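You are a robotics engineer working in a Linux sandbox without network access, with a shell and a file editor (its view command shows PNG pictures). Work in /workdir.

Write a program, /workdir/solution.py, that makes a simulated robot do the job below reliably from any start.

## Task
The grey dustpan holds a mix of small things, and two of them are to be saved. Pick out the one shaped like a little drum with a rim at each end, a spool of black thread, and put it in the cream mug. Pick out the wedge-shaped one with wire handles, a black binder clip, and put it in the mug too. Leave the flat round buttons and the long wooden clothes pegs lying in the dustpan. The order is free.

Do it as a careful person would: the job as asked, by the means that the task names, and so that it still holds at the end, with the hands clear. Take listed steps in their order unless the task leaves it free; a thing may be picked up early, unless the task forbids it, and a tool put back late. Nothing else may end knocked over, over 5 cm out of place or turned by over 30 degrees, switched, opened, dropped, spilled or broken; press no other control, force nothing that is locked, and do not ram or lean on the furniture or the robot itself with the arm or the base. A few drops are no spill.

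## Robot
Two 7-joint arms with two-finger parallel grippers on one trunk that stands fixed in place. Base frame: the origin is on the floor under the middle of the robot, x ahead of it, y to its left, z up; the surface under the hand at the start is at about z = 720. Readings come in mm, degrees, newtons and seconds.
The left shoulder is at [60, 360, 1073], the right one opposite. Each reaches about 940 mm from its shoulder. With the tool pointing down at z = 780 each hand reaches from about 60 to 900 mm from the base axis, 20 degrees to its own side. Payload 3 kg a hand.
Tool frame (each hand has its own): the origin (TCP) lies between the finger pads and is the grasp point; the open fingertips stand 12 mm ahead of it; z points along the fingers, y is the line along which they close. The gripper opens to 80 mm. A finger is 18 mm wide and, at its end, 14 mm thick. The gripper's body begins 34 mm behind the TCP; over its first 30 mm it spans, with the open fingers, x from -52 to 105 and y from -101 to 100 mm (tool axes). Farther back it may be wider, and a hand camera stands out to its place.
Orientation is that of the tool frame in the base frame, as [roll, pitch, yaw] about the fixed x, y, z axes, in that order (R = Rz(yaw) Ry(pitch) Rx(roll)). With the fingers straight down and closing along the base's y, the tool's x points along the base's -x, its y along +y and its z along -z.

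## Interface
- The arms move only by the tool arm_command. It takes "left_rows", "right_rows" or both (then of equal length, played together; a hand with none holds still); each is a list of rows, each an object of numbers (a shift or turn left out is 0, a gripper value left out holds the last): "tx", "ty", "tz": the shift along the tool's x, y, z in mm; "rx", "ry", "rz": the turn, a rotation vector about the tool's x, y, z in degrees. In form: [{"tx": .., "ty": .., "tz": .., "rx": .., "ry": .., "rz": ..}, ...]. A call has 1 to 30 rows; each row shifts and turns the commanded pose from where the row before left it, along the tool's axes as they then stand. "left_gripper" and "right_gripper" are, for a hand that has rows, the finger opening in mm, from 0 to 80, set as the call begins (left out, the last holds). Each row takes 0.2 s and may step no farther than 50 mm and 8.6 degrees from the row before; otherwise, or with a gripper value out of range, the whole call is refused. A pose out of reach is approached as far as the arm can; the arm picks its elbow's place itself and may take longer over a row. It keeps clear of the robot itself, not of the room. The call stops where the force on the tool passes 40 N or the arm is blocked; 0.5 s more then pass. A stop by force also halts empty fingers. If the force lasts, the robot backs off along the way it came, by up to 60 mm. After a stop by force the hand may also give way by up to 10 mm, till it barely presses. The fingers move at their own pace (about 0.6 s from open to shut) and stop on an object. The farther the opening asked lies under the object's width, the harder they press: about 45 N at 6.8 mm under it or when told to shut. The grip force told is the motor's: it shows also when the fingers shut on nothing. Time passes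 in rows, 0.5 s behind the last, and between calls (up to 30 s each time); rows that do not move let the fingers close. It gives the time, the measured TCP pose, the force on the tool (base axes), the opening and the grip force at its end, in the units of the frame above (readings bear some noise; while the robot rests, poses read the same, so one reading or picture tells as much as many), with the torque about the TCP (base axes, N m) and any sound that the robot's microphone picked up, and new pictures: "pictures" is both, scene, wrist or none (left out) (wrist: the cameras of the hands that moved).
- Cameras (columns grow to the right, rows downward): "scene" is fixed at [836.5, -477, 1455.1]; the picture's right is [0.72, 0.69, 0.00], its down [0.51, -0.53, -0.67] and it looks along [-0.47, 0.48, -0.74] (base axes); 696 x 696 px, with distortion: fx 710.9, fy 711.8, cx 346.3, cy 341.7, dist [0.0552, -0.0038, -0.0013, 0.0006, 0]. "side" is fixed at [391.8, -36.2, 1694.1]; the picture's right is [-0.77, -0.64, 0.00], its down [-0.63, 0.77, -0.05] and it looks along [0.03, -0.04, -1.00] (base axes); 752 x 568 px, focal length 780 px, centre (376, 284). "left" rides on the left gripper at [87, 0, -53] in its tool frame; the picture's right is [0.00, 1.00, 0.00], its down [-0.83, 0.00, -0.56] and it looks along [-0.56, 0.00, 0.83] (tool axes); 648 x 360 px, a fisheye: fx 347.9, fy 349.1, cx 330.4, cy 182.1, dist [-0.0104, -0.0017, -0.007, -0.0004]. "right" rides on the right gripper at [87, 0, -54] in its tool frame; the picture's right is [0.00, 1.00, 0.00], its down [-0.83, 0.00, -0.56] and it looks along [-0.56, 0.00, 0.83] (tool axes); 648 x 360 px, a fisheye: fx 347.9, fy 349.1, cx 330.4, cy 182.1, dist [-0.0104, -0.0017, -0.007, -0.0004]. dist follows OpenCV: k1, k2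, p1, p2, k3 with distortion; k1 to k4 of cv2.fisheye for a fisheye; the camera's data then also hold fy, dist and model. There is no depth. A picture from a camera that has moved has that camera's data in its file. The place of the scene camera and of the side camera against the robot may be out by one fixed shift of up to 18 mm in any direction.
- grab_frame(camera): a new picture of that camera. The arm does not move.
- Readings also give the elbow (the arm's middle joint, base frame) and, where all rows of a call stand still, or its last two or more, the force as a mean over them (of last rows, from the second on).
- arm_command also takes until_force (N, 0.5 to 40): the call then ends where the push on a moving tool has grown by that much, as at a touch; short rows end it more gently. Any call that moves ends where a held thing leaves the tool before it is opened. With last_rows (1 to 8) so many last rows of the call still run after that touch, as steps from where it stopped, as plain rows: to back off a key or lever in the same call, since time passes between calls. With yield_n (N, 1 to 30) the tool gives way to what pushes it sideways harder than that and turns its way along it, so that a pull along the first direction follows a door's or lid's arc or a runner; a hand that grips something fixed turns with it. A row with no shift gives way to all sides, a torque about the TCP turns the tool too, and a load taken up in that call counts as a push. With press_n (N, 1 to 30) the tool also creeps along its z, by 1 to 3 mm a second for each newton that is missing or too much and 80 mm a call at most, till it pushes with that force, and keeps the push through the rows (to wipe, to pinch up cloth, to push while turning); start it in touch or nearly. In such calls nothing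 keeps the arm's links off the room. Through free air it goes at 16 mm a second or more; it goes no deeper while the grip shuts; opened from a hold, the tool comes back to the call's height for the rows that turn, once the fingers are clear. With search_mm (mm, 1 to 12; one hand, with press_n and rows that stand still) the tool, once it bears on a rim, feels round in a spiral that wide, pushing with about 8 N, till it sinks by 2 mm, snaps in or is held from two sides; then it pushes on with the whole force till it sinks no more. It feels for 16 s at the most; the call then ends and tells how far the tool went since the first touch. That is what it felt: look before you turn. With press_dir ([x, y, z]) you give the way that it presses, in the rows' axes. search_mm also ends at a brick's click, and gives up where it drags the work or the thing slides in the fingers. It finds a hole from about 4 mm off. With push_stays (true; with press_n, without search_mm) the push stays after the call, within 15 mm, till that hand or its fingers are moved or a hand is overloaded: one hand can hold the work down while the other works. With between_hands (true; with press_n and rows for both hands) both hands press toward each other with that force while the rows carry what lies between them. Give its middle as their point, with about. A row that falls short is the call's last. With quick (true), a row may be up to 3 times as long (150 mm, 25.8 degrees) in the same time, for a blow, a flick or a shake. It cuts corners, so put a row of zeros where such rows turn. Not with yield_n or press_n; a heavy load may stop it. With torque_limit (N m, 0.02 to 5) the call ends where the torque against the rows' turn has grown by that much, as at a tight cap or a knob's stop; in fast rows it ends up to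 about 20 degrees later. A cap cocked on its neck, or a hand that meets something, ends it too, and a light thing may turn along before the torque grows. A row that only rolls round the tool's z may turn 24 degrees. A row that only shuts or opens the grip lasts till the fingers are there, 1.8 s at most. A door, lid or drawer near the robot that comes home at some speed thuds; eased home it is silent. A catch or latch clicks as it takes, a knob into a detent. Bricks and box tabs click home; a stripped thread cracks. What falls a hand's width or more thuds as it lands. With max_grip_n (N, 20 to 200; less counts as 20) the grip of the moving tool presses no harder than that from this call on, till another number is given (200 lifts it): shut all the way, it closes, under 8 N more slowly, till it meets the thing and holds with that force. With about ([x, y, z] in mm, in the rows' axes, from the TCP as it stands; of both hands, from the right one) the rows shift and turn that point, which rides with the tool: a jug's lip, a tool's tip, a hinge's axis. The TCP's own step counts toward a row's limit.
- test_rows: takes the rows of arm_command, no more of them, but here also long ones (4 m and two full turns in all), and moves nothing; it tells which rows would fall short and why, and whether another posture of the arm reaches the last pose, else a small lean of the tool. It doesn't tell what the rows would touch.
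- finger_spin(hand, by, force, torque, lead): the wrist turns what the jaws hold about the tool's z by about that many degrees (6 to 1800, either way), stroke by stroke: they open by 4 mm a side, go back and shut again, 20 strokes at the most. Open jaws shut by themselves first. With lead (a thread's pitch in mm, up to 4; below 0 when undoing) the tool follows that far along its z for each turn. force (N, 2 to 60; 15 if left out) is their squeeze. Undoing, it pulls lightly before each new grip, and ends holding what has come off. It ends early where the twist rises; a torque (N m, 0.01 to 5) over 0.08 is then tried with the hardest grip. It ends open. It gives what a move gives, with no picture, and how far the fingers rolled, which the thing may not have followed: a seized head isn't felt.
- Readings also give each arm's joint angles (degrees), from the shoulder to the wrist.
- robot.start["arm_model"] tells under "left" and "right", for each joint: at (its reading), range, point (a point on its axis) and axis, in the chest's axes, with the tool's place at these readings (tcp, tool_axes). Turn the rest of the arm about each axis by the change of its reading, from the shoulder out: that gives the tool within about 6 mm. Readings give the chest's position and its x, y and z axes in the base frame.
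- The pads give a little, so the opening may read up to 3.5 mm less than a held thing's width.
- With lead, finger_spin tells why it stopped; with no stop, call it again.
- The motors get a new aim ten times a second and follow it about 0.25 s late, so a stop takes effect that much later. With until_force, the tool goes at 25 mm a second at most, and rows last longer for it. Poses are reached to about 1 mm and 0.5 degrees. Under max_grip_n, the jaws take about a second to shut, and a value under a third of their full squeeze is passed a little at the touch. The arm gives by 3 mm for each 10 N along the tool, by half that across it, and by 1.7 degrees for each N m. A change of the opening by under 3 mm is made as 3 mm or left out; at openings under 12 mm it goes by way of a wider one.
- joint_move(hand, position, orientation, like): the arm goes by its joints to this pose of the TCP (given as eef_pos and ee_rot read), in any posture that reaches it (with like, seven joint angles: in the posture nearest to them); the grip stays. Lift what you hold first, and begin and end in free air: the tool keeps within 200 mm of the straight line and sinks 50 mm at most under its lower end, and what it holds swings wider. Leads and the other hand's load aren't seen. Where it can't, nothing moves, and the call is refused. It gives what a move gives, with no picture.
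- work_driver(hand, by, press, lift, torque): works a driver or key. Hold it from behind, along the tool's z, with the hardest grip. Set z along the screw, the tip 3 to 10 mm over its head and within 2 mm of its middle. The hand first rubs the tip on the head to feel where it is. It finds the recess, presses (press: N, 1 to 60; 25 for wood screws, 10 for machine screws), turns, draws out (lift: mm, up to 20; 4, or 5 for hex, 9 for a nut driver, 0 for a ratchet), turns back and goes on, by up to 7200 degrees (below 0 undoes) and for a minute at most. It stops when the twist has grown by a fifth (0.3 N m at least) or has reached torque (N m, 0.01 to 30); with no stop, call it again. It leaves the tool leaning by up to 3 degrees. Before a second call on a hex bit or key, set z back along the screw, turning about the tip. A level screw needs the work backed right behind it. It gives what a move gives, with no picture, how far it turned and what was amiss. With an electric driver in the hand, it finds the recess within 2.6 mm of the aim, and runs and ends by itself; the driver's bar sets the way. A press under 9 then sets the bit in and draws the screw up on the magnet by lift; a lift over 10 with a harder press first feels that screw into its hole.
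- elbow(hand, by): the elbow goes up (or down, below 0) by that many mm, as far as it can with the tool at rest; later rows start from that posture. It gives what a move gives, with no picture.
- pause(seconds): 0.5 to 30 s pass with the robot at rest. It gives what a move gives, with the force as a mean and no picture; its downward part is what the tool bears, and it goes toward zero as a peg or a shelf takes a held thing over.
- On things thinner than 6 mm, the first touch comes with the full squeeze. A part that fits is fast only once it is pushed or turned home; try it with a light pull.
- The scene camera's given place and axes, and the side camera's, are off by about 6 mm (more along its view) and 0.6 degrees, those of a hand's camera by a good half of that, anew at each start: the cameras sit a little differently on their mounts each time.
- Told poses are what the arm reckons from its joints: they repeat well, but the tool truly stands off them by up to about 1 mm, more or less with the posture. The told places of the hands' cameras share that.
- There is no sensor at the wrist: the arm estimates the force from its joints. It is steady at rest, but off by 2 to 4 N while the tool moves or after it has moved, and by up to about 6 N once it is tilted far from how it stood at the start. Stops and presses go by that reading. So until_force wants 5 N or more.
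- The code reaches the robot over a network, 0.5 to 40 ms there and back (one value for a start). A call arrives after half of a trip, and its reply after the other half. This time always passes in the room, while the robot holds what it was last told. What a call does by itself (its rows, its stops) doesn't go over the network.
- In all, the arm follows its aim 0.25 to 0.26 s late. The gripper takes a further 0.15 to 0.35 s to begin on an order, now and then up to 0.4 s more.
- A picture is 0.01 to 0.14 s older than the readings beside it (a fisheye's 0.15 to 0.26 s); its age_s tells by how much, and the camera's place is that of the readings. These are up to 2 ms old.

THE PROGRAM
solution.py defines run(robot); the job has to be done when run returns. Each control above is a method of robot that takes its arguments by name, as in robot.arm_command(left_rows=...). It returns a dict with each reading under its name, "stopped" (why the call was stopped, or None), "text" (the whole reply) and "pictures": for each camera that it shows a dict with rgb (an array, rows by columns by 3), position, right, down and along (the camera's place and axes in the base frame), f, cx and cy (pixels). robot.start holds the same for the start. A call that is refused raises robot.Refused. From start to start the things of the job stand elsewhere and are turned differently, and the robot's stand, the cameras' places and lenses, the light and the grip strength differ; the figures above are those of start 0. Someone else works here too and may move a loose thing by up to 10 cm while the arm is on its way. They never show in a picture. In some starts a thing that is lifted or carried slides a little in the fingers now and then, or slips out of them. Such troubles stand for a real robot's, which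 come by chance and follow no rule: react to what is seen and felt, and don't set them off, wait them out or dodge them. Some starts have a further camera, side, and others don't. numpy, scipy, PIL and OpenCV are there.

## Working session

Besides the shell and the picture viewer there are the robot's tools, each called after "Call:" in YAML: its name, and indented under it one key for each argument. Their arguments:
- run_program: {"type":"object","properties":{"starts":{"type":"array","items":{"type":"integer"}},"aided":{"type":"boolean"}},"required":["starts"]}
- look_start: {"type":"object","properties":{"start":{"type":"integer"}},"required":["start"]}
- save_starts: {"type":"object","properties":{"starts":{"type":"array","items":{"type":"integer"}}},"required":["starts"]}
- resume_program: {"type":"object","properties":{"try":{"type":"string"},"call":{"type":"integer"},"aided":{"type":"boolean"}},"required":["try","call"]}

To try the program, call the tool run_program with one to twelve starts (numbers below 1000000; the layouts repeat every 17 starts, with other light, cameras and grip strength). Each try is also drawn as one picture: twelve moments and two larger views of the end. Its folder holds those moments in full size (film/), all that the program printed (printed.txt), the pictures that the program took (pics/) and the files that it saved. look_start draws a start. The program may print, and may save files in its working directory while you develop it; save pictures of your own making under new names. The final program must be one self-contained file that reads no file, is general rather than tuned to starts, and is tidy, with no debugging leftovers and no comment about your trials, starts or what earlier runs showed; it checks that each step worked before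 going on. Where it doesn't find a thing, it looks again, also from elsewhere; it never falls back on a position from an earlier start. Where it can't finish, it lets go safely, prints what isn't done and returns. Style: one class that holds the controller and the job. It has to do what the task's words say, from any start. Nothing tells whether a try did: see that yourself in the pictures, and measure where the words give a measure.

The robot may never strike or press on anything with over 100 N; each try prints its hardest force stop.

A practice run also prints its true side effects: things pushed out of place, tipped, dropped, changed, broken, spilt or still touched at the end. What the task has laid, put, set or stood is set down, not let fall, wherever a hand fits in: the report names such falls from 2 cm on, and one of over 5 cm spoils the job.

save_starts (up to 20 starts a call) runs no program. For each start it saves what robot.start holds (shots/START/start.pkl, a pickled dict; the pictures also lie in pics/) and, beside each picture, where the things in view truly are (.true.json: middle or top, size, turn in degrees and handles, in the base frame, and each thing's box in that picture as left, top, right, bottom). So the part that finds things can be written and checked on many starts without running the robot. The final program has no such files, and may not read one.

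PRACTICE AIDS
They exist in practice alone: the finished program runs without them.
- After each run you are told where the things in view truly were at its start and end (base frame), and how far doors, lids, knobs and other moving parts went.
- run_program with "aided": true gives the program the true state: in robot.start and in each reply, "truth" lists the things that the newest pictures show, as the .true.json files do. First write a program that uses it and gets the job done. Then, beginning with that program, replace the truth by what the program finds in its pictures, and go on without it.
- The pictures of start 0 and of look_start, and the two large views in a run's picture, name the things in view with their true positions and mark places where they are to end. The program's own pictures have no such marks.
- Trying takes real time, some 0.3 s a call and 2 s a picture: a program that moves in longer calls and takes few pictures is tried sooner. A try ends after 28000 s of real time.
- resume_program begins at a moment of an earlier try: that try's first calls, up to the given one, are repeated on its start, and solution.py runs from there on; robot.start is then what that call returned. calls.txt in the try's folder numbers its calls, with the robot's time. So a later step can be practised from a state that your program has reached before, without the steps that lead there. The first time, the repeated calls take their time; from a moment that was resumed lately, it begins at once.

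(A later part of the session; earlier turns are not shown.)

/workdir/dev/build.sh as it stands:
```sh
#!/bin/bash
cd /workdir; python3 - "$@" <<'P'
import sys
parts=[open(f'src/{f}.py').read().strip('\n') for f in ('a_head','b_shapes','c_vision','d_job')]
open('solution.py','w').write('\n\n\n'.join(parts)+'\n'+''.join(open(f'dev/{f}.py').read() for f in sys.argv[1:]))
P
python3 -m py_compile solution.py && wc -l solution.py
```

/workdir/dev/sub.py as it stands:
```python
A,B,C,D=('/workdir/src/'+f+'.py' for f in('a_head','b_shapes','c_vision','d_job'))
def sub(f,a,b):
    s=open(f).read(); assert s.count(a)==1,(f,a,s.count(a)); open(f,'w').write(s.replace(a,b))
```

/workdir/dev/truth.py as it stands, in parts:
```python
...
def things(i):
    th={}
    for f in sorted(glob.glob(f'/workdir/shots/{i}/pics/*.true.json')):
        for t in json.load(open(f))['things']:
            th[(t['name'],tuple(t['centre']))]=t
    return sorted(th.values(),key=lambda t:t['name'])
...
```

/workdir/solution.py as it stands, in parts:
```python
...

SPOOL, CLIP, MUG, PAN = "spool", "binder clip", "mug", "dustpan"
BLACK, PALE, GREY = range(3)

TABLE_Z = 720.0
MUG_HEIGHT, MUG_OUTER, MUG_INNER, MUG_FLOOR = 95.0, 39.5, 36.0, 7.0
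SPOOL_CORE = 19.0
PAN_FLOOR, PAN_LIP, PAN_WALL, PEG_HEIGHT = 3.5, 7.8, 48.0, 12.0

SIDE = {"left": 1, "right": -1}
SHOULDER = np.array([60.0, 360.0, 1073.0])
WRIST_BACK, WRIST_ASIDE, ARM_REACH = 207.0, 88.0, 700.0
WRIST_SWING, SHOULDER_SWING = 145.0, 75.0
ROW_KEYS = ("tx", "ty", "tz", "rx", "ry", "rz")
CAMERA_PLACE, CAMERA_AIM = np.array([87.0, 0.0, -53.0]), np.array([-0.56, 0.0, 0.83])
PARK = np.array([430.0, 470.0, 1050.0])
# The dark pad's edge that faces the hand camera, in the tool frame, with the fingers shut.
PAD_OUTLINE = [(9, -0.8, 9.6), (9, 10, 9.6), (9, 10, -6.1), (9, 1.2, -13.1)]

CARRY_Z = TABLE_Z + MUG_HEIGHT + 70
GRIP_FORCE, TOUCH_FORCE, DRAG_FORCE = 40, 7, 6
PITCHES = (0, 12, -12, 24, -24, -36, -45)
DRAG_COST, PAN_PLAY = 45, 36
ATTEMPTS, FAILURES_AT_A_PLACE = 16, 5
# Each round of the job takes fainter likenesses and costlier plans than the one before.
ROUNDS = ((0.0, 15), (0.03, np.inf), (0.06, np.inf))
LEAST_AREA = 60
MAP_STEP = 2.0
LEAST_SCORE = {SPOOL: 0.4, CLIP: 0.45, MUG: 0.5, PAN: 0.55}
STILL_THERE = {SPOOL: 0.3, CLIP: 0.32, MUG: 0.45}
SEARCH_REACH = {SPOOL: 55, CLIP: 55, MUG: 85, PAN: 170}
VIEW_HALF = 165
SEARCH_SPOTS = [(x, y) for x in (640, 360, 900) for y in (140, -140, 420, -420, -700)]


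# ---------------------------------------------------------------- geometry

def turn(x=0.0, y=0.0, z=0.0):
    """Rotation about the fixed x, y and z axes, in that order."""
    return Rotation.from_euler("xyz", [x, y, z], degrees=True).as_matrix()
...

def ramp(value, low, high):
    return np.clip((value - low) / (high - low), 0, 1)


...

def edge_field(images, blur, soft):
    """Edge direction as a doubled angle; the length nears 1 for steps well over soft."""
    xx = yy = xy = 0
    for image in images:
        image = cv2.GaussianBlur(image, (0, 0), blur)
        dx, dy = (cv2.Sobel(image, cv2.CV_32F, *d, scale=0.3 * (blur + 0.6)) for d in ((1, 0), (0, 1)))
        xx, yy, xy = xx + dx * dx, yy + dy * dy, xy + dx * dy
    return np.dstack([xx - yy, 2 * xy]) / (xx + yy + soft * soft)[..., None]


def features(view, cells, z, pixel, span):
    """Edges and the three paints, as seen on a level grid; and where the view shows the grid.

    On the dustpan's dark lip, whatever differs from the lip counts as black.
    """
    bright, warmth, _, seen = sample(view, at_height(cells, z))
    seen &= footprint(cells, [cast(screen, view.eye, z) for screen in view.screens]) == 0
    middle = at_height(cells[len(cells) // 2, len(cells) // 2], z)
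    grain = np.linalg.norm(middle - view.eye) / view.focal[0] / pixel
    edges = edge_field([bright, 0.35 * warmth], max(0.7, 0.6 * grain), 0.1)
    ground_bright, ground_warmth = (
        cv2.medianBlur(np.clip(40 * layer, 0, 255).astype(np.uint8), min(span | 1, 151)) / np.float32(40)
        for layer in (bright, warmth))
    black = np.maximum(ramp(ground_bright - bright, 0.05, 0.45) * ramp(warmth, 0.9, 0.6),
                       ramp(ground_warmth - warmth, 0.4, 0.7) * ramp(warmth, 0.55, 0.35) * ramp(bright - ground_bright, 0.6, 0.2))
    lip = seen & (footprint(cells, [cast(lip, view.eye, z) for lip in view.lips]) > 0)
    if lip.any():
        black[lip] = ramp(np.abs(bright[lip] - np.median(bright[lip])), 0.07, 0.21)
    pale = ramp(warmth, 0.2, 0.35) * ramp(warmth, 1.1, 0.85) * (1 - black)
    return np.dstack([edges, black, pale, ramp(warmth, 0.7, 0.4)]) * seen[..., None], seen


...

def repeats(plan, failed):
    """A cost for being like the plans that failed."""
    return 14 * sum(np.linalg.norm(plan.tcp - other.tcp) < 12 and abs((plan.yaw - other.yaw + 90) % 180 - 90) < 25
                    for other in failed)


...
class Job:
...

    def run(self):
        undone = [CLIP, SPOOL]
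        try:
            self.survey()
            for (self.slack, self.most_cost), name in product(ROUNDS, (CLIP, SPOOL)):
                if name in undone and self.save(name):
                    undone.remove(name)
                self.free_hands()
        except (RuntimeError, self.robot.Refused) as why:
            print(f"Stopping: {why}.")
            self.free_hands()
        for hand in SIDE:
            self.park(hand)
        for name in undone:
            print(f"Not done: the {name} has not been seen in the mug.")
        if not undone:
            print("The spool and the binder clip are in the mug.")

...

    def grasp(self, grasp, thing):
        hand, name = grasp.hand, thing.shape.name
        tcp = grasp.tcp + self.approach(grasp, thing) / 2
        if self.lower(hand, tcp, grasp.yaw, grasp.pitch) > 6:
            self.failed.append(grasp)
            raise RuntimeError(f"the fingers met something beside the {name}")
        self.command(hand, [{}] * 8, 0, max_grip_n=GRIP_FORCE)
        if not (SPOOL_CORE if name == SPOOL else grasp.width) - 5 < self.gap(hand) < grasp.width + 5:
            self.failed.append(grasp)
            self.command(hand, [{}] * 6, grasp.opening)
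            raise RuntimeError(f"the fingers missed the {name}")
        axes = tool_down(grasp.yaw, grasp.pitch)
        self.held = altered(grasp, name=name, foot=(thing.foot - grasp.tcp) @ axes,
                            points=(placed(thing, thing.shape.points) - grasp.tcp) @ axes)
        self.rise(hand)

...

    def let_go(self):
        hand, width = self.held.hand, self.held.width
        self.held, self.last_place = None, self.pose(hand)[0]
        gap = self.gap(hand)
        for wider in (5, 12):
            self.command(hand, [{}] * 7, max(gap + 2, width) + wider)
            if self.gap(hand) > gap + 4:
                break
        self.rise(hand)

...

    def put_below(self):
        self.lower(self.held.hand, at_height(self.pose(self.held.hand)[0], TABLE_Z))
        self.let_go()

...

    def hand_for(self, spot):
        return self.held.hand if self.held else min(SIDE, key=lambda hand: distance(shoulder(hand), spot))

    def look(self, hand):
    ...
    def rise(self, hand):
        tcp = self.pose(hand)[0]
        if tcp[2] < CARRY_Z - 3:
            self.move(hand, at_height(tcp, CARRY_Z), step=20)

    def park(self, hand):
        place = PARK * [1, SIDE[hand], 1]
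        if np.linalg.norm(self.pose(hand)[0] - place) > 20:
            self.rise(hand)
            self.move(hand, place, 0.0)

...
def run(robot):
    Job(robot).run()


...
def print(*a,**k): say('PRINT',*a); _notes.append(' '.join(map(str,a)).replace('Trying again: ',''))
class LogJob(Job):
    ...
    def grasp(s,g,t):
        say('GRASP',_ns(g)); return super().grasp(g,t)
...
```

Call:
run_program:
  starts: [204,205,206,207,208,209,210,211,212,213,214,215]

```text
start 204: the program ran to its end; ended at 125 s after 51 calls; force stops 0; side effects: none; picture: runs/018_start204/film.png
truly, at the start (base frame, mm): thread spool middle [540.0, 60.0, 745.0], turned 90.0 degrees; mug middle [543.0, -269.0, 767.0], turned -12.0 degrees; binder clip middle [600.0, 140.0, 732.0], turned 90.0 degrees; clothes peg middle [530.0, 181.0, 729.0], turned 90.0 degrees; dustpan middle [608.0, 100.0, 752.0], turned -180.0 degrees; button middle [530.0, 130.0, 726.0], turned 90.0 degrees; button middle [600.0, 80.0, 725.0], turned 90.0 degrees; clothes peg middle [610.0, 20.0, 728.0], turned 90.0 degrees; button middle [520.0, 10.0, 726.0], turned 90.0 degrees
truly, at the end (base frame, mm): thread spool middle [533.0, -261.0, 748.0], turned 65.0 degrees; mug middle [542.0, -269.0, 767.0], turned -12.0 degrees; binder clip middle [524.0, -273.0, 735.0], turned 106.0 degrees; marker pen middle [350.0, -290.0, 729.0], turned 102.0 degrees; clothes peg middle [530.0, 181.0, 729.0], turned 90.0 degrees
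truly, parts that move: M pouch zip slider slides from 191 (shut) to 0 (open) mm: 0 at the start, 0 to 0 on the way, 0 at the end; M pouch zip pull turns from 0 (shut) to 175 (open) degrees: -0 at the start, -0 to -0 on the way, -0 at the end
pictures 18 cpu 24 1 ['The spool and the binder clip are in the mug.']

start 205: the program ran to its end; ended at 173 s after 67 calls; force stops 0; side effects: none; picture: runs/018_start205/film.png
truly, at the start (base frame, mm): thread spool middle [590.0, 60.0, 745.0], turned 90.0 degrees; mug middle [614.0, -165.0, 767.0], turned -150.0 degrees; binder clip middle [650.0, 140.0, 732.0], turned 90.0 degrees; clothes peg middle [580.0, 181.0, 729.0], turned 90.0 degrees; button middle [580.0, 130.0, 726.0], turned 90.0 degrees; dustpan middle [658.0, 100.0, 752.0], turned -180.0 degrees; clothes peg middle [660.0, 20.0, 728.0], turned 90.0 degrees; button middle [570.0, 10.0, 726.0], turned 90.0 degrees; marker pen middle [400.0, -290.0, 729.0], turned 102.0 degrees
truly, at the end (base frame, mm): thread spool middle [617.0, -143.0, 754.0], turned 44.0 degrees; mug middle [613.0, -165.0, 767.0], turned -150.0 degrees; binder clip middle [629.0, -155.0, 735.0], turned 53.0 degrees; marker pen middle [400.0, -290.0, 729.0], turned 102.0 degrees
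truly, parts that move: M pouch zip pull turns from 0 (shut) to 175 (open) degrees: -0 at the start, -0 to -0 on the way, -0 at the end; M pouch zip slider slides from 191 (shut) to 0 (open) mm: 0 at the start, 0 to 0 on the way, 0 at the end; L pouch zip pull turns from 0 (shut) to 175 (open) degrees: -0 at the start, -0 to -0 on the way, -0 at the end; L pouch zip slider slides from 191 (shut) to 0 (open) mm: 0 at the start, 0 to 0 on the way, 0 at the end
pictures 24 cpu 38 2 ['The spool and the binder clip are in the mug.']

start 206: the program ran to its end; ended at 198 s after 76 calls; force stops 0; side effects: none; picture: runs/018_start206/film.png
truly, at the start (base frame, mm): thread spool middle [540.0, 60.0, 745.0], turned 90.0 degrees; mug middle [542.0, -227.0, 767.0], turned 65.0 degrees; binder clip middle [600.0, 140.0, 732.0], turned 90.0 degrees; clothes peg middle [530.0, 181.0, 729.0], turned 90.0 degrees; dustpan middle [608.0, 100.0, 752.0], turned 180.0 degrees; button middle [530.0, 130.0, 726.0], turned 90.0 degrees; button middle [600.0, 80.0, 725.0], turned 90.0 degrees; clothes peg middle [610.0, 20.0, 728.0], turned 90.0 degrees; button middle [520.0, 10.0, 726.0], turned 90.0 degrees; marker pen middle [350.0, -290.0, 729.0], turned 102.0 degrees; tape dispenser middle [340.0, -100.0, 756.0], turned 82.0 degrees
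truly, at the end (base frame, mm): thread spool middle [523.0, -229.0, 753.0], turned 55.0 degrees; mug middle [542.0, -227.0, 767.0], turned 65.0 degrees; binder clip middle [534.0, -245.0, 735.0], turned 38.0 degrees; marker pen middle [350.0, -290.0, 729.0], turned 102.0 degrees; clothes peg middle [530.0, 181.0, 729.0], turned 90.0 degrees
truly, parts that move: M pouch zip slider slides from 191 (shut) to 0 (open) mm: 0 at the start, 0 to 0 on the way, 0 at the end; M pouch zip pull turns from 0 (shut) to 175 (open) degrees: -0 at the start, -0 to -0 on the way, -0 at the end
pictures 28 cpu 46 3 ['The spool and the binder clip are in the mug.']

start 207: the program ran to its end; ended at 253 s after 96 calls; force stops 0; side effects: none; picture: runs/018_start207/film.png
truly, at the start (base frame, mm): thread spool middle [590.0, 110.0, 745.0], turned 90.0 degrees; mug middle [690.0, -229.0, 767.0], turned -143.0 degrees; binder clip middle [650.0, 190.0, 732.0], turned 90.0 degrees; marker pen middle [400.0, -240.0, 729.0], turned 102.0 degrees; clothes peg middle [580.0, 231.0, 729.0], turned 90.0 degrees; dustpan middle [658.0, 150.0, 752.0], turned -180.0 degrees; button middle [580.0, 180.0, 726.0], turned 90.0 degrees; button middle [650.0, 130.0, 725.0], turned 90.0 degrees; clothes peg middle [660.0, 70.0, 728.0], turned 90.0 degrees
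truly, at the end (base frame, mm): thread spool middle [717.0, -217.0, 741.0], turned 4.0 degrees; mug middle [690.0, -229.0, 767.0], turned -143.0 degrees; binder clip middle [705.0, -214.0, 735.0], turned -80.0 degrees; marker pen middle [400.0, -240.0, 729.0], turned 102.0 degrees; clothes peg middle [580.0, 231.0, 729.0], turned 90.0 degrees
truly, parts that move: M pouch zip pull turns from 0 (shut) to 175 (open) degrees: -0 at the start, -0 to -0 on the way, -0 at the end; M pouch zip slider slides from 191 (shut) to 0 (open) mm: 0 at the start, 0 to 0 on the way, 0 at the end; L pouch zip pull turns from 0 (shut) to 175 (open) degrees: -0 at the start, -0 to -0 on the way, -0 at the end; L pouch zip slider slides from 191 (shut) to 0 (open) mm: 0 at the start, 0 to 0 on the way, 0 at the end
pictures 32 cpu 50 2 ['The spool and the binder clip are in the mug.']

start 208: the program ran to its end; ended at 167 s after 67 calls; force stops 0; side effects: none; picture: runs/018_start208/film.png
truly, at the start (base frame, mm): thread spool middle [540.0, 110.0, 745.0], turned 90.0 degrees; mug middle [750.0, -96.0, 767.0], turned 87.0 degrees; binder clip middle [600.0, 190.0, 732.0], turned 90.0 degrees; clothes peg middle [530.0, 231.0, 729.0], turned 90.0 degrees; button middle [530.0, 180.0, 726.0], turned 90.0 degrees; dustpan middle [608.0, 150.0, 752.0], turned -180.0 degrees; button middle [600.0, 130.0, 725.0], turned 90.0 degrees; clothes peg middle [610.0, 70.0, 728.0], turned 90.0 degrees; button middle [520.0, 60.0, 726.0], turned 90.0 degrees; marker pen middle [350.0, -240.0, 729.0], turned 102.0 degrees
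truly, at the end (base frame, mm): thread spool middle [758.0, -117.0, 750.0], turned 116.0 degrees; mug middle [750.0, -96.0, 767.0], turned 87.0 degrees; binder clip middle [746.0, -113.0, 735.0], turned 116.0 degrees; marker pen middle [350.0, -240.0, 729.0], turned 102.0 degrees; clothes peg middle [530.0, 231.0, 729.0], turned 90.0 degrees; button middle [530.0, 180.0, 726.0], turned 90.0 degrees
truly, parts that move: M pouch zip pull turns from 0 (shut) to 175 (open) degrees: -0 at the start, -0 to -0 on the way, -0 at the end; L pouch zip pull turns from 0 (shut) to 175 (open) degrees: -0 at the start, -0 to -0 on the way, -0 at the end; M pouch zip slider slides from 191 (shut) to 0 (open) mm: 0 at the start, 0 to 0 on the way, 0 at the end; L pouch zip slider slides from 191 (shut) to 0 (open) mm: 0 at the start, 0 to 0 on the way, 0 at the end
pictures 24 cpu 28 2 ['The spool and the binder clip are in the mug.']

start 209: the program ran to its end; ended at 134 s after 53 calls; force stops 0; side effects: none; picture: runs/018_start209/film.png
truly, at the start (base frame, mm): thread spool middle [590.0, 60.0, 745.0], turned 90.0 degrees; mug middle [554.0, -230.0, 767.0], turned 141.0 degrees; binder clip middle [650.0, 140.0, 732.0], turned 90.0 degrees; clothes peg middle [580.0, 181.0, 729.0], turned 90.0 degrees; button middle [580.0, 130.0, 726.0], turned 90.0 degrees; dustpan middle [658.0, 100.0, 752.0], turned 180.0 degrees; tape dispenser middle [390.0, -100.0, 756.0], turned 82.0 degrees; marker pen middle [400.0, -290.0, 729.0], turned 102.0 degrees; button middle [650.0, 80.0, 725.0], turned 90.0 degrees; button middle [570.0, 10.0, 726.0], turned 90.0 degrees; clothes peg middle [660.0, 20.0, 728.0], turned 90.0 degrees
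truly, at the end (base frame, mm): thread spool middle [563.0, -233.0, 746.0], turned -18.0 degrees; mug middle [554.0, -229.0, 767.0], turned 141.0 degrees; binder clip middle [569.0, -244.0, 735.0], turned 29.0 degrees; marker pen middle [400.0, -290.0, 729.0], turned 102.0 degrees
truly, parts that move: M pouch zip pull turns from 0 (shut) to 175 (open) degrees: -0 at the start, -0 to -0 on the way, -0 at the end; M pouch zip slider slides from 191 (shut) to 0 (open) mm: 0 at the start, 0 to 0 on the way, 0 at the end
pictures 18 cpu 25 1 ['The spool and the binder clip are in the mug.']

start 210: the program ran to its end; ended at 124 s after 51 calls; force stops 0; side effects: none; picture: runs/018_start210/film.png
truly, at the start (base frame, mm): thread spool middle [540.0, 60.0, 745.0], turned 90.0 degrees; mug middle [600.0, -212.0, 767.0], turned 5.0 degrees; binder clip middle [600.0, 140.0, 732.0], turned 90.0 degrees; clothes peg middle [530.0, 181.0, 729.0], turned 90.0 degrees; button middle [530.0, 130.0, 726.0], turned 90.0 degrees; dustpan middle [608.0, 100.0, 752.0], turned 180.0 degrees; button middle [600.0, 80.0, 725.0], turned 90.0 degrees; button middle [520.0, 10.0, 726.0], turned 90.0 degrees; clothes peg middle [610.0, 20.0, 728.0], turned 90.0 degrees; tape dispenser middle [340.0, -100.0, 756.0], turned 82.0 degrees; marker pen middle [350.0, -290.0, 729.0], turned 102.0 degrees
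truly, at the end (base frame, mm): thread spool middle [572.0, -224.0, 744.0], turned 35.0 degrees; mug middle [600.0, -212.0, 767.0], turned 5.0 degrees; binder clip middle [576.0, -210.0, 735.0], turned 114.0 degrees; marker pen middle [350.0, -290.0, 729.0], turned 102.0 degrees; clothes peg middle [530.0, 181.0, 729.0], turned 90.0 degrees
truly, parts that move: M pouch zip pull turns from 0 (shut) to 175 (open) degrees: -0 at the start, -0 to -0 on the way, -0 at the end; M pouch zip slider slides from 191 (shut) to 0 (open) mm: 0 at the start, 0 to 0 on the way, 0 at the end; L pouch zip slider slides from 191 (shut) to 0 (open) mm: 0 at the start, 0 to 0 on the way, 0 at the end
pictures 18 cpu 25 1 ['The spool and the binder clip are in the mug.']

start 211: the program ran to its end; ended at 135 s after 53 calls; force stops 0; side effects: none; picture: runs/018_start211/film.png
truly, at the start (base frame, mm): thread spool middle [590.0, 110.0, 745.0], turned 90.0 degrees; mug middle [606.0, -232.0, 767.0], turned -60.0 degrees; binder clip middle [650.0, 190.0, 732.0], turned 90.0 degrees; clothes peg middle [580.0, 231.0, 729.0], turned 90.0 degrees; button middle [580.0, 180.0, 726.0], turned 90.0 degrees; dustpan middle [658.0, 150.0, 752.0], turned 180.0 degrees; button middle [650.0, 130.0, 725.0], turned 90.0 degrees; marker pen middle [400.0, -240.0, 729.0], turned 102.0 degrees; tape dispenser middle [390.0, -50.0, 756.0], turned 82.0 degrees; clothes peg middle [660.0, 70.0, 728.0], turned 90.0 degrees; button middle [570.0, 60.0, 726.0], turned 90.0 degrees
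truly, at the end (base frame, mm): thread spool middle [590.0, -204.0, 754.0], turned 60.0 degrees; mug middle [606.0, -231.0, 767.0], turned -60.0 degrees; binder clip middle [600.0, -214.0, 735.0], turned 28.0 degrees; marker pen middle [400.0, -240.0, 729.0], turned 102.0 degrees; clothes peg middle [580.0, 231.0, 729.0], turned 90.0 degrees
truly, parts that move: M pouch zip pull turns from 0 (shut) to 175 (open) degrees: -0 at the start, -0 to -0 on the way, -0 at the end; M pouch zip slider slides from 191 (shut) to 0 (open) mm: 0 at the start, 0 to 0 on the way, 0 at the end; L pouch zip pull turns from 0 (shut) to 175 (open) degrees: -0 at the start, -0 to -0 on the way, -0 at the end; L pouch zip slider slides from 191 (shut) to 0 (open) mm: 0 at the start, 0 to 0 on the way, 0 at the end
pictures 18 cpu 24 1 ['The spool and the binder clip are in the mug.']

start 212: the program ran to its end; ended at 126 s after 51 calls; force stops 0; side effects: none; picture: runs/018_start212/film.png
truly, at the start (base frame, mm): thread spool middle [540.0, 60.0, 745.0], turned 90.0 degrees; mug middle [612.0, -240.0, 767.0], turned -1.0 degrees; binder clip middle [600.0, 140.0, 732.0], turned 90.0 degrees; marker pen middle [350.0, -290.0, 729.0], turned 102.0 degrees; button middle [520.0, 10.0, 726.0], turned 90.0 degrees; clothes peg middle [530.0, 181.0, 729.0], turned 90.0 degrees; tape dispenser middle [340.0, -100.0, 756.0], turned 82.0 degrees; clothes peg middle [610.0, 20.0, 728.0], turned 90.0 degrees; button middle [530.0, 130.0, 726.0], turned 90.0 degrees; dustpan middle [608.0, 100.0, 752.0], turned -180.0 degrees; button middle [600.0, 80.0, 725.0], turned 90.0 degrees
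truly, at the end (base frame, mm): thread spool middle [581.0, -238.0, 741.0], turned -8.0 degrees; mug middle [612.0, -240.0, 767.0], turned -1.0 degrees; binder clip middle [595.0, -241.0, 735.0], turned 102.0 degrees; marker pen middle [350.0, -290.0, 729.0], turned 102.0 degrees; clothes peg middle [530.0, 181.0, 729.0], turned 90.0 degrees
truly, parts that move: M pouch zip pull turns from 0 (shut) to 175 (open) degrees: -0 at the start, -0 to -0 on the way, -0 at the end; M pouch zip slider slides from 191 (shut) to 0 (open) mm: 0 at the start, 0 to 0 on the way, 0 at the end
pictures 18 cpu 25 1 ['The spool and the binder clip are in the mug.']

start 213: the program ran to its end; ended at 125 s after 51 calls; force stops 0; side effects: none; picture: runs/018_start213/film.png
truly, at the start (base frame, mm): thread spool middle [590.0, 60.0, 745.0], turned 90.0 degrees; mug middle [653.0, -279.0, 767.0], turned 35.0 degrees; binder clip middle [650.0, 140.0, 732.0], turned 90.0 degrees; clothes peg middle [580.0, 181.0, 729.0], turned 90.0 degrees; button middle [580.0, 130.0, 726.0], turned 90.0 degrees; dustpan middle [658.0, 100.0, 752.0], turned 180.0 degrees; button middle [650.0, 80.0, 725.0], turned 90.0 degrees; button middle [570.0, 10.0, 726.0], turned 90.0 degrees; clothes peg middle [660.0, 20.0, 728.0], turned 90.0 degrees; marker pen middle [400.0, -290.0, 729.0], turned 102.0 degrees; tape dispenser middle [390.0, -100.0, 756.0], turned 82.0 degrees
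truly, at the end (base frame, mm): thread spool middle [652.0, -280.0, 765.0], turned 44.0 degrees; mug middle [653.0, -279.0, 767.0], turned 35.0 degrees; binder clip middle [630.0, -289.0, 750.0], turned 91.0 degrees; marker pen middle [400.0, -290.0, 729.0], turned 102.0 degrees
truly, parts that move: M pouch zip pull turns from 0 (shut) to 175 (open) degrees: -0 at the start, -0 to -0 on the way, -0 at the end; M pouch zip slider slides from 191 (shut) to 0 (open) mm: 0 at the start, 0 to 0 on the way, 0 at the end; L pouch zip slider slides from 191 (shut) to 0 (open) mm: 0 at the start, 0 to 0 on the way, 0 at the end
pictures 18 cpu 24 1 ['The spool and the binder clip are in the mug.']

start 214: the program ran to its end; ended at 182 s after 71 calls; force stops 0; side effects: none; picture: runs/018_start214/film.png
truly, at the start (base frame, mm): thread spool middle [590.0, 110.0, 745.0], turned 90.0 degrees; mug middle [628.0, -225.0, 767.0], turned 144.0 degrees; binder clip middle [650.0, 190.0, 732.0], turned 90.0 degrees; clothes peg middle [580.0, 231.0, 729.0], turned 90.0 degrees; button middle [580.0, 180.0, 726.0], turned 90.0 degrees; dustpan middle [658.0, 150.0, 752.0], turned -180.0 degrees; button middle [650.0, 130.0, 725.0], turned 90.0 degrees; button middle [570.0, 60.0, 726.0], turned 90.0 degrees; clothes peg middle [660.0, 70.0, 728.0], turned 90.0 degrees; marker pen middle [400.0, -240.0, 729.0], turned 102.0 degrees; tape dispenser middle [390.0, -50.0, 756.0], turned 82.0 degrees
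truly, at the end (base frame, mm): thread spool middle [630.0, -242.0, 741.0], turned -154.0 degrees; mug middle [628.0, -225.0, 767.0], turned 144.0 degrees; binder clip middle [643.0, -233.0, 735.0], turned 101.0 degrees; marker pen middle [400.0, -240.0, 729.0], turned 102.0 degrees; clothes peg middle [580.0, 231.0, 729.0], turned 90.0 degrees
truly, parts that move: M pouch zip pull turns from 0 (shut) to 175 (open) degrees: -0 at the start, -0 to -0 on the way, -0 at the end; M pouch zip slider slides from 191 (shut) to 0 (open) mm: 0 at the start, 0 to 0 on the way, 0 at the end; L pouch zip pull turns from 0 (shut) to 175 (open) degrees: -0 at the start, -0 to -0 on the way, -0 at the end; L pouch zip slider slides from 191 (shut) to 0 (open) mm: 0 at the start, 0 to 0 on the way, 0 at the end
pictures 24 cpu 38 2 ['The spool and the binder clip are in the mug.']

start 215: the program ran to its end; ended at 196 s after 75 calls; force stops 0; side effects: none; picture: runs/018_start215/film.png
truly, at the start (base frame, mm): thread spool middle [590.0, 60.0, 745.0], turned 90.0 degrees; mug middle [629.0, -104.0, 767.0], turned -99.0 degrees; binder clip middle [650.0, 140.0, 732.0], turned 90.0 degrees; clothes peg middle [580.0, 181.0, 729.0], turned 90.0 degrees; clothes peg middle [660.0, 20.0, 728.0], turned 90.0 degrees; button middle [570.0, 10.0, 726.0], turned 90.0 degrees; button middle [580.0, 130.0, 726.0], turned 90.0 degrees; dustpan middle [658.0, 100.0, 752.0], turned -180.0 degrees; marker pen middle [400.0, -290.0, 729.0], turned 102.0 degrees; tape dispenser middle [390.0, -100.0, 756.0], turned 82.0 degrees; button middle [650.0, 80.0, 725.0], turned 90.0 degrees
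truly, at the end (base frame, mm): thread spool middle [627.0, -72.0, 748.0], turned 54.0 degrees; mug middle [629.0, -105.0, 767.0], turned -99.0 degrees; binder clip middle [630.0, -96.0, 743.0], turned -83.0 degrees; marker pen middle [400.0, -290.0, 729.0], turned 102.0 degrees
truly, parts that move: M pouch zip pull turns from 0 (shut) to 175 (open) degrees: -0 at the start, -0 to -0 on the way, -0 at the end; M pouch zip slider slides from 191 (shut) to 0 (open) mm: 0 at the start, 0 to 0 on the way, 0 at the end
pictures 27 cpu 42 3 ['The spool and the binder clip are in the mug.']
```

```bash
cd /workdir; for r in runs/018_start*; do echo -n "${r#runs/018_start}: "; cat $r/notes.txt | tr '\n' ' ' | sed 's/binder //g;s/the //g'; echo; done; grep -lE "UNWIND|DRAG" runs/018*/log.txt; grep -hE "STOP" runs/018*/log.txt | cut -c1-130; cmp solution.py runs/018_start204/solution.py && echo same
```

```text
204: The spool and clip are in mug.
205: clip seems to have moved. The spool and clip are in mug.
206: clip seems to have moved. mug has moved. The spool and clip are in mug.
207: clip slipped out of fingers. The spool and clip are in mug.
208: spool seems to have moved. The spool and clip are in mug.
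209: The spool and clip are in mug.
210: The spool and clip are in mug.
211: The spool and clip are in mug.
212: The spool and clip are in mug.
213: The spool and clip are in mug.
214: clip slipped out of fingers. The spool and clip are in mug.
215: clip seems to have moved. The clip is hard to get at. The spool and clip are in mug.
same
```

View /workdir/runs/018_start213/film.png

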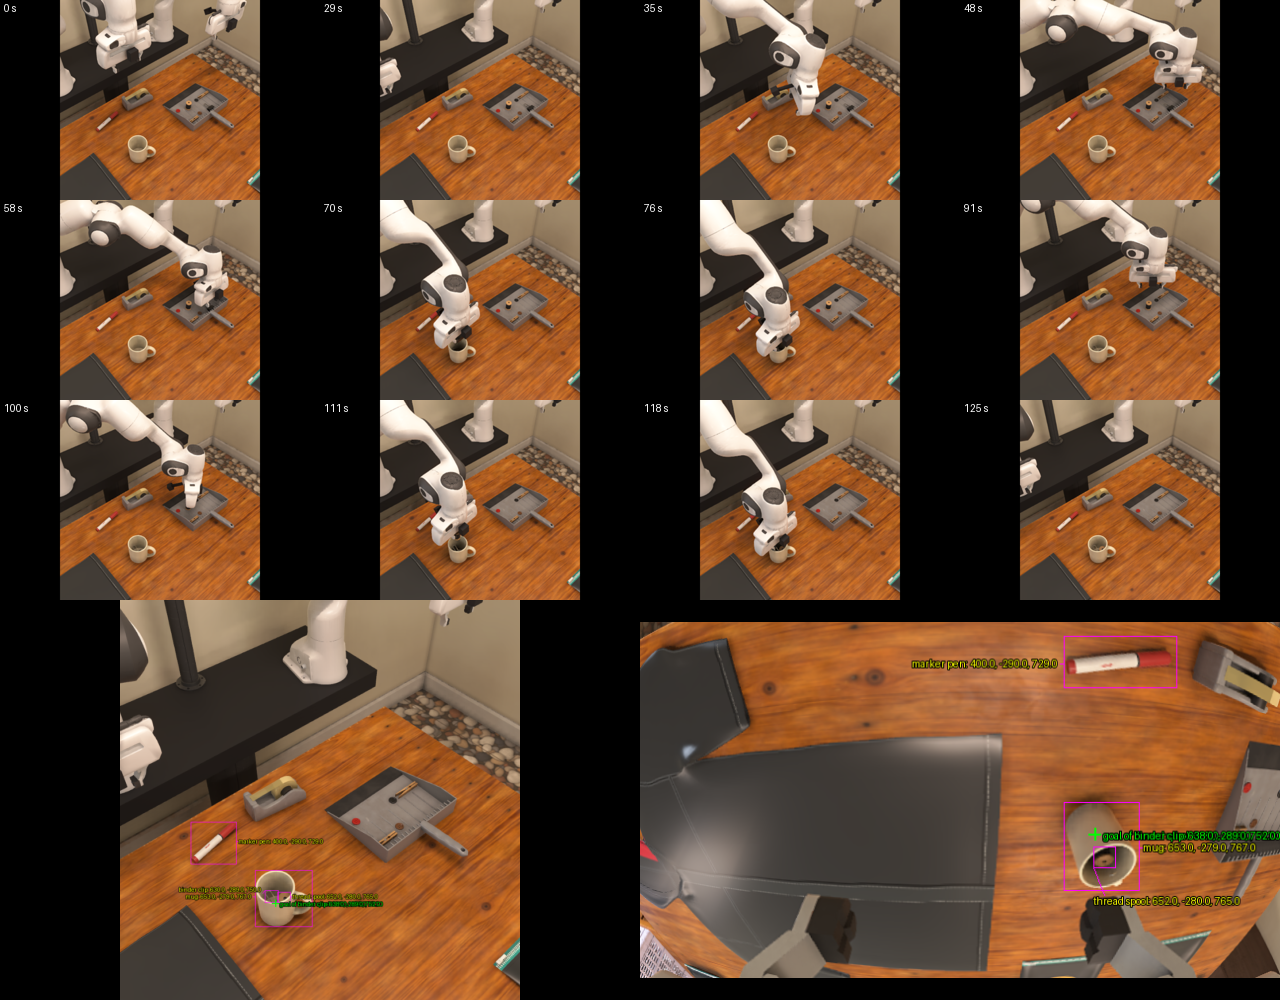

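```bash
cd /workdir; cp -r src src_v4; cd dev; python3 - <<'E'
from sub import *
s=open(A).read()
head=s[:s.index('SPOOL, CLIP, MUG, PAN =')]
open(A,'w').write(head+'''SPOOL, CLIP, MUG, PAN = "spool", "binder clip", "mug", "dustpan"
BLACK, PALE, GREY = range(3)

# The table and the things.
TABLE_Z = 720.0
MUG_HEIGHT, MUG_OUTER, MUG_INNER, MUG_FLOOR = 95.0, 39.5, 36.0, 7.0
SPOOL_CORE = 19.0
PAN_FLOOR, PAN_LIP, PAN_WALL, PEG_HEIGHT = 3.5, 7.8, 48.0, 12.0

# The robot; places are those of the left side.
SIDE = {"left": 1, "right": -1}
SHOULDER = np.array([60.0, 360.0, 1073.0])
PARK = np.array([430.0, 470.0, 1050.0])
WRIST_BACK, WRIST_ASIDE, ARM_REACH = 207.0, 88.0, 700.0
WRIST_SWING, SHOULDER_SWING = 145.0, 75.0
ROW_KEYS = ("tx", "ty", "tz", "rx", "ry", "rz")
CAMERA_PLACE, CAMERA_AIM = np.array([87.0, 0.0, -53.0]), np.array([-0.56, 0.0, 0.83])
# The dark pad's edge that faces the hand camera, in the tool frame, with the fingers shut.
PAD_OUTLINE = [(9, -0.8, 9.6), (9, 10, 9.6), (9, 10, -6.1), (9, 1.2, -13.1)]

# Handling.
CARRY_Z = TABLE_Z + MUG_HEIGHT + 70
GRIP_FORCE, TOUCH_FORCE, DRAG_FORCE = 40, 7, 6
PITCHES = (0, 12, -12, 24, -24, -36, -45)
DRAG_COST, REPEAT_COST = 45, 14
PAN_PLAY = 36  # how far the dustpan may stray in all
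ATTEMPTS, FAILURES_AT_A_PLACE = 16, 5
# Each round takes fainter likenesses and costlier plans: (slack in the score, highest cost).
ROUNDS = ((0.0, 15), (0.03, np.inf), (0.06, np.inf))

# Seeing.
LEAST_SCORE = {SPOOL: 0.4, CLIP: 0.45, MUG: 0.5, PAN: 0.55}
STILL_THERE = {SPOOL: 0.3, CLIP: 0.32, MUG: 0.45}
LEAST_AREA = 60  # square mm of a thing that must show in the mug
SEARCH_REACH = {SPOOL: 55, CLIP: 55, MUG: 85, PAN: 170}
SEARCH_SPOTS = [(x, y) for x in (640, 360, 900) for y in (140, -140, 420, -420, -700)]
VIEW_HALF, MAP_STEP = 165, 2.0
''')
sub(C,'''    black = np.maximum(ramp(ground_bright - bright, 0.05, 0.45) * ramp(warmth, 0.9, 0.6),
                       ramp(ground_warmth - warmth, 0.4, 0.7) * ramp(warmth, 0.55, 0.35) * ramp(bright - ground_bright, 0.6, 0.2))
''','''    darker, cooler = ground_bright - bright, ground_warmth - warmth
    black = np.maximum(ramp(darker, 0.05, 0.45) * ramp(warmth, 0.9, 0.6),
                       ramp(cooler, 0.4, 0.7) * ramp(warmth, 0.55, 0.35) * ramp(-darker, 0.6, 0.2))
''')
sub(C,'''    return 14 * sum(np.linalg.norm(plan.tcp - other.tcp) < 12 and abs((plan.yaw - other.yaw + 90) % 180 - 90) < 25
                    for other in failed)''','''    return REPEAT_COST * sum(abs((plan.yaw - other.yaw + 90) % 180 - 90) < 25
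                             for other in failed if np.linalg.norm(plan.tcp - other.tcp) < 12)''')
sub(C,'''def repeats(plan, failed):''','''# ---------------------------------------------------------------- plans

def repeats(plan, failed):''')
sub(C,'''def edge_field(''','''def edge_field(''')
sub(C,'''def ramp(value, low, high):''','''# ---------------------------------------------------------------- finding things in pictures

def ramp(value, low, high):''')
sub(D,'''            for (self.slack, self.most_cost), name in product(ROUNDS, (CLIP, SPOOL)):
''','''            for limits, name in product(ROUNDS, (CLIP, SPOOL)):
                self.slack, self.most_cost = limits
''')
sub(D,'''    def run(self):
        undone''','''    def run(self):
        """Do the job, leave the hands empty and clear, and say how it went."""
        undone''')
sub(D,'''        for hand in SIDE:
            self.park(hand)
        for name in undone:''','''        for hand in SIDE:
            with suppress(RuntimeError, self.robot.Refused):
                self.park(hand)
        for name in undone:''')
sub(D,'''    def grasp(self, grasp, thing):
''','''    def grasp(self, grasp, thing):
        """Close on the thing, check by the opening that it is between the pads, and lift it."""
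''')
sub(D,'''    def let_go(self):
''','''    def let_go(self):
        """Open just enough to free the held thing, and rise."""
''')
sub(D,'''    def put_below(self):
''','''    def put_below(self):
        """Lower the held thing until it touches, and let it go there."""
''')
sub(D,'''    def hand_for(self, spot):
''','''    def hand_for(self, spot):
        """The hand to look with: the one that carries something, or else the nearer one."""
''')
E
cd ..; dev/build.sh; awk 'length>116 {print length": "$0}' solution.py; python3 - <<'E'
import ast,re
src=open('/workdir/solution.py').read(); t=ast.parse(src)
names=set()
for n in t.body:
    if isinstance(n,(ast.FunctionDef,ast.ClassDef)): names.add(n.name)
    if isinstance(n,ast.ClassDef): names|={m.name for m in n.body if isinstance(m,ast.FunctionDef)}
    if isinstance(n,ast.Assign): names|={x.id for tg in n.targets for x in ast.walk(tg) if isinstance(x,ast.Name)}
    if isinstance(n,(ast.Import,ast.ImportFrom)): names|={a.asname or a.name for a in n.names}
print('unused:',[n for n in names if len(re.findall(r'\b'+n+r'\b',src))<2])
for f in ast.walk(t):
    if isinstance(f,ast.FunctionDef):
        st={x.id for x in ast.walk(f) if isinstance(x,ast.Name) and isinstance(x.ctx,ast.Store)}|{a.arg for a in f.args.args}
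        ld={x.id for x in ast.walk(f) if isinstance(x,ast.Name) and isinstance(x.ctx,ast.Load)}
        if st-ld-{'_'}: print(f.name,st-ld-{'_'})
print('classes',[n.name for n in t.body if isinstance(n,ast.ClassDef)], 'file io/truth:',re.findall(r'open\(|pickle|truth|imwrite|imread|np\.load',src))
print(re.findall(r'.*\b(?:trials?|starts?|earlier|runs?)\b.*',src))
E
cd dev; OMP_NUM_THREADS=1 timeout 500 python3 -u smoke.py 80 2>&1 | tail -3
```

```text
1075 solution.py
117:     foot, yaw, score = (np.average([vars(fit)[key] for fit in fits], 0, weights) for key in ("foot", "yaw", "score"))
unused: ['__init__']
match {'score'}
height_map {'total'}
classes ['Job'] file io/truth: []
['    """Square grid of (x, y) around a centre; columns run along x and rows along y."""', '        trials = mount + step * box(*[range(-8, 9)] * 3)', '            points = (line + out * band * outward) * [1, side, 1] + told - trials[:, None]', '        mount = trials[contrast.argmax()]', '        self.robot, self.state = robot, robot.start', '    def run(self):', '        start, axes = self.pose(hand)', '        if free or start[2] > tcp[2] + 11:', '            self.move(hand, at_height(start + share * drag.shift, self.pose(hand)[0][2]), step=4,', '            if self.pose(hand)[0][2] < start[2] - 4.5:', '        return all(self.command(hand, rows[start:start + 30], **options) for start in range(0, len(rows), 30))', '                                                   like=self.robot.start[joints])', 'def run(robot):', '    Job(robot).run()']
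The spool and the binder clip are in the mug.
```

```bash
cd /workdir/dev; python3 - <<'E'
from sub import *
s=open(C).read().replace('trials','places'); open(C,'w').write(s)
sub(C,'''    foot, yaw, score = (np.average([vars(fit)[key] for fit in fits], 0, weights) for key in ("foot", "yaw", "score"))
''','''    foot, yaw, score = (np.average([vars(fit)[key] for fit in fits], 0, weights)
                        for key in ("foot", "yaw", "score"))
''')
E
cd ..; dev/build.sh; cd dev; OMP_NUM_THREADS=1 timeout 500 python3 -u smoke.py 80 2>&1 | tail -3; md5sum ../solution.py; grep -c "dev only" ../solution.py; tail -3 ../solution.py
```

```text
1076 solution.py
The spool and the binder clip are in the mug.
e5fd7053e3f6f540f4f5cd3b440cdf59  ../solution.py
0

def run(robot):
    Job(robot).run()
```

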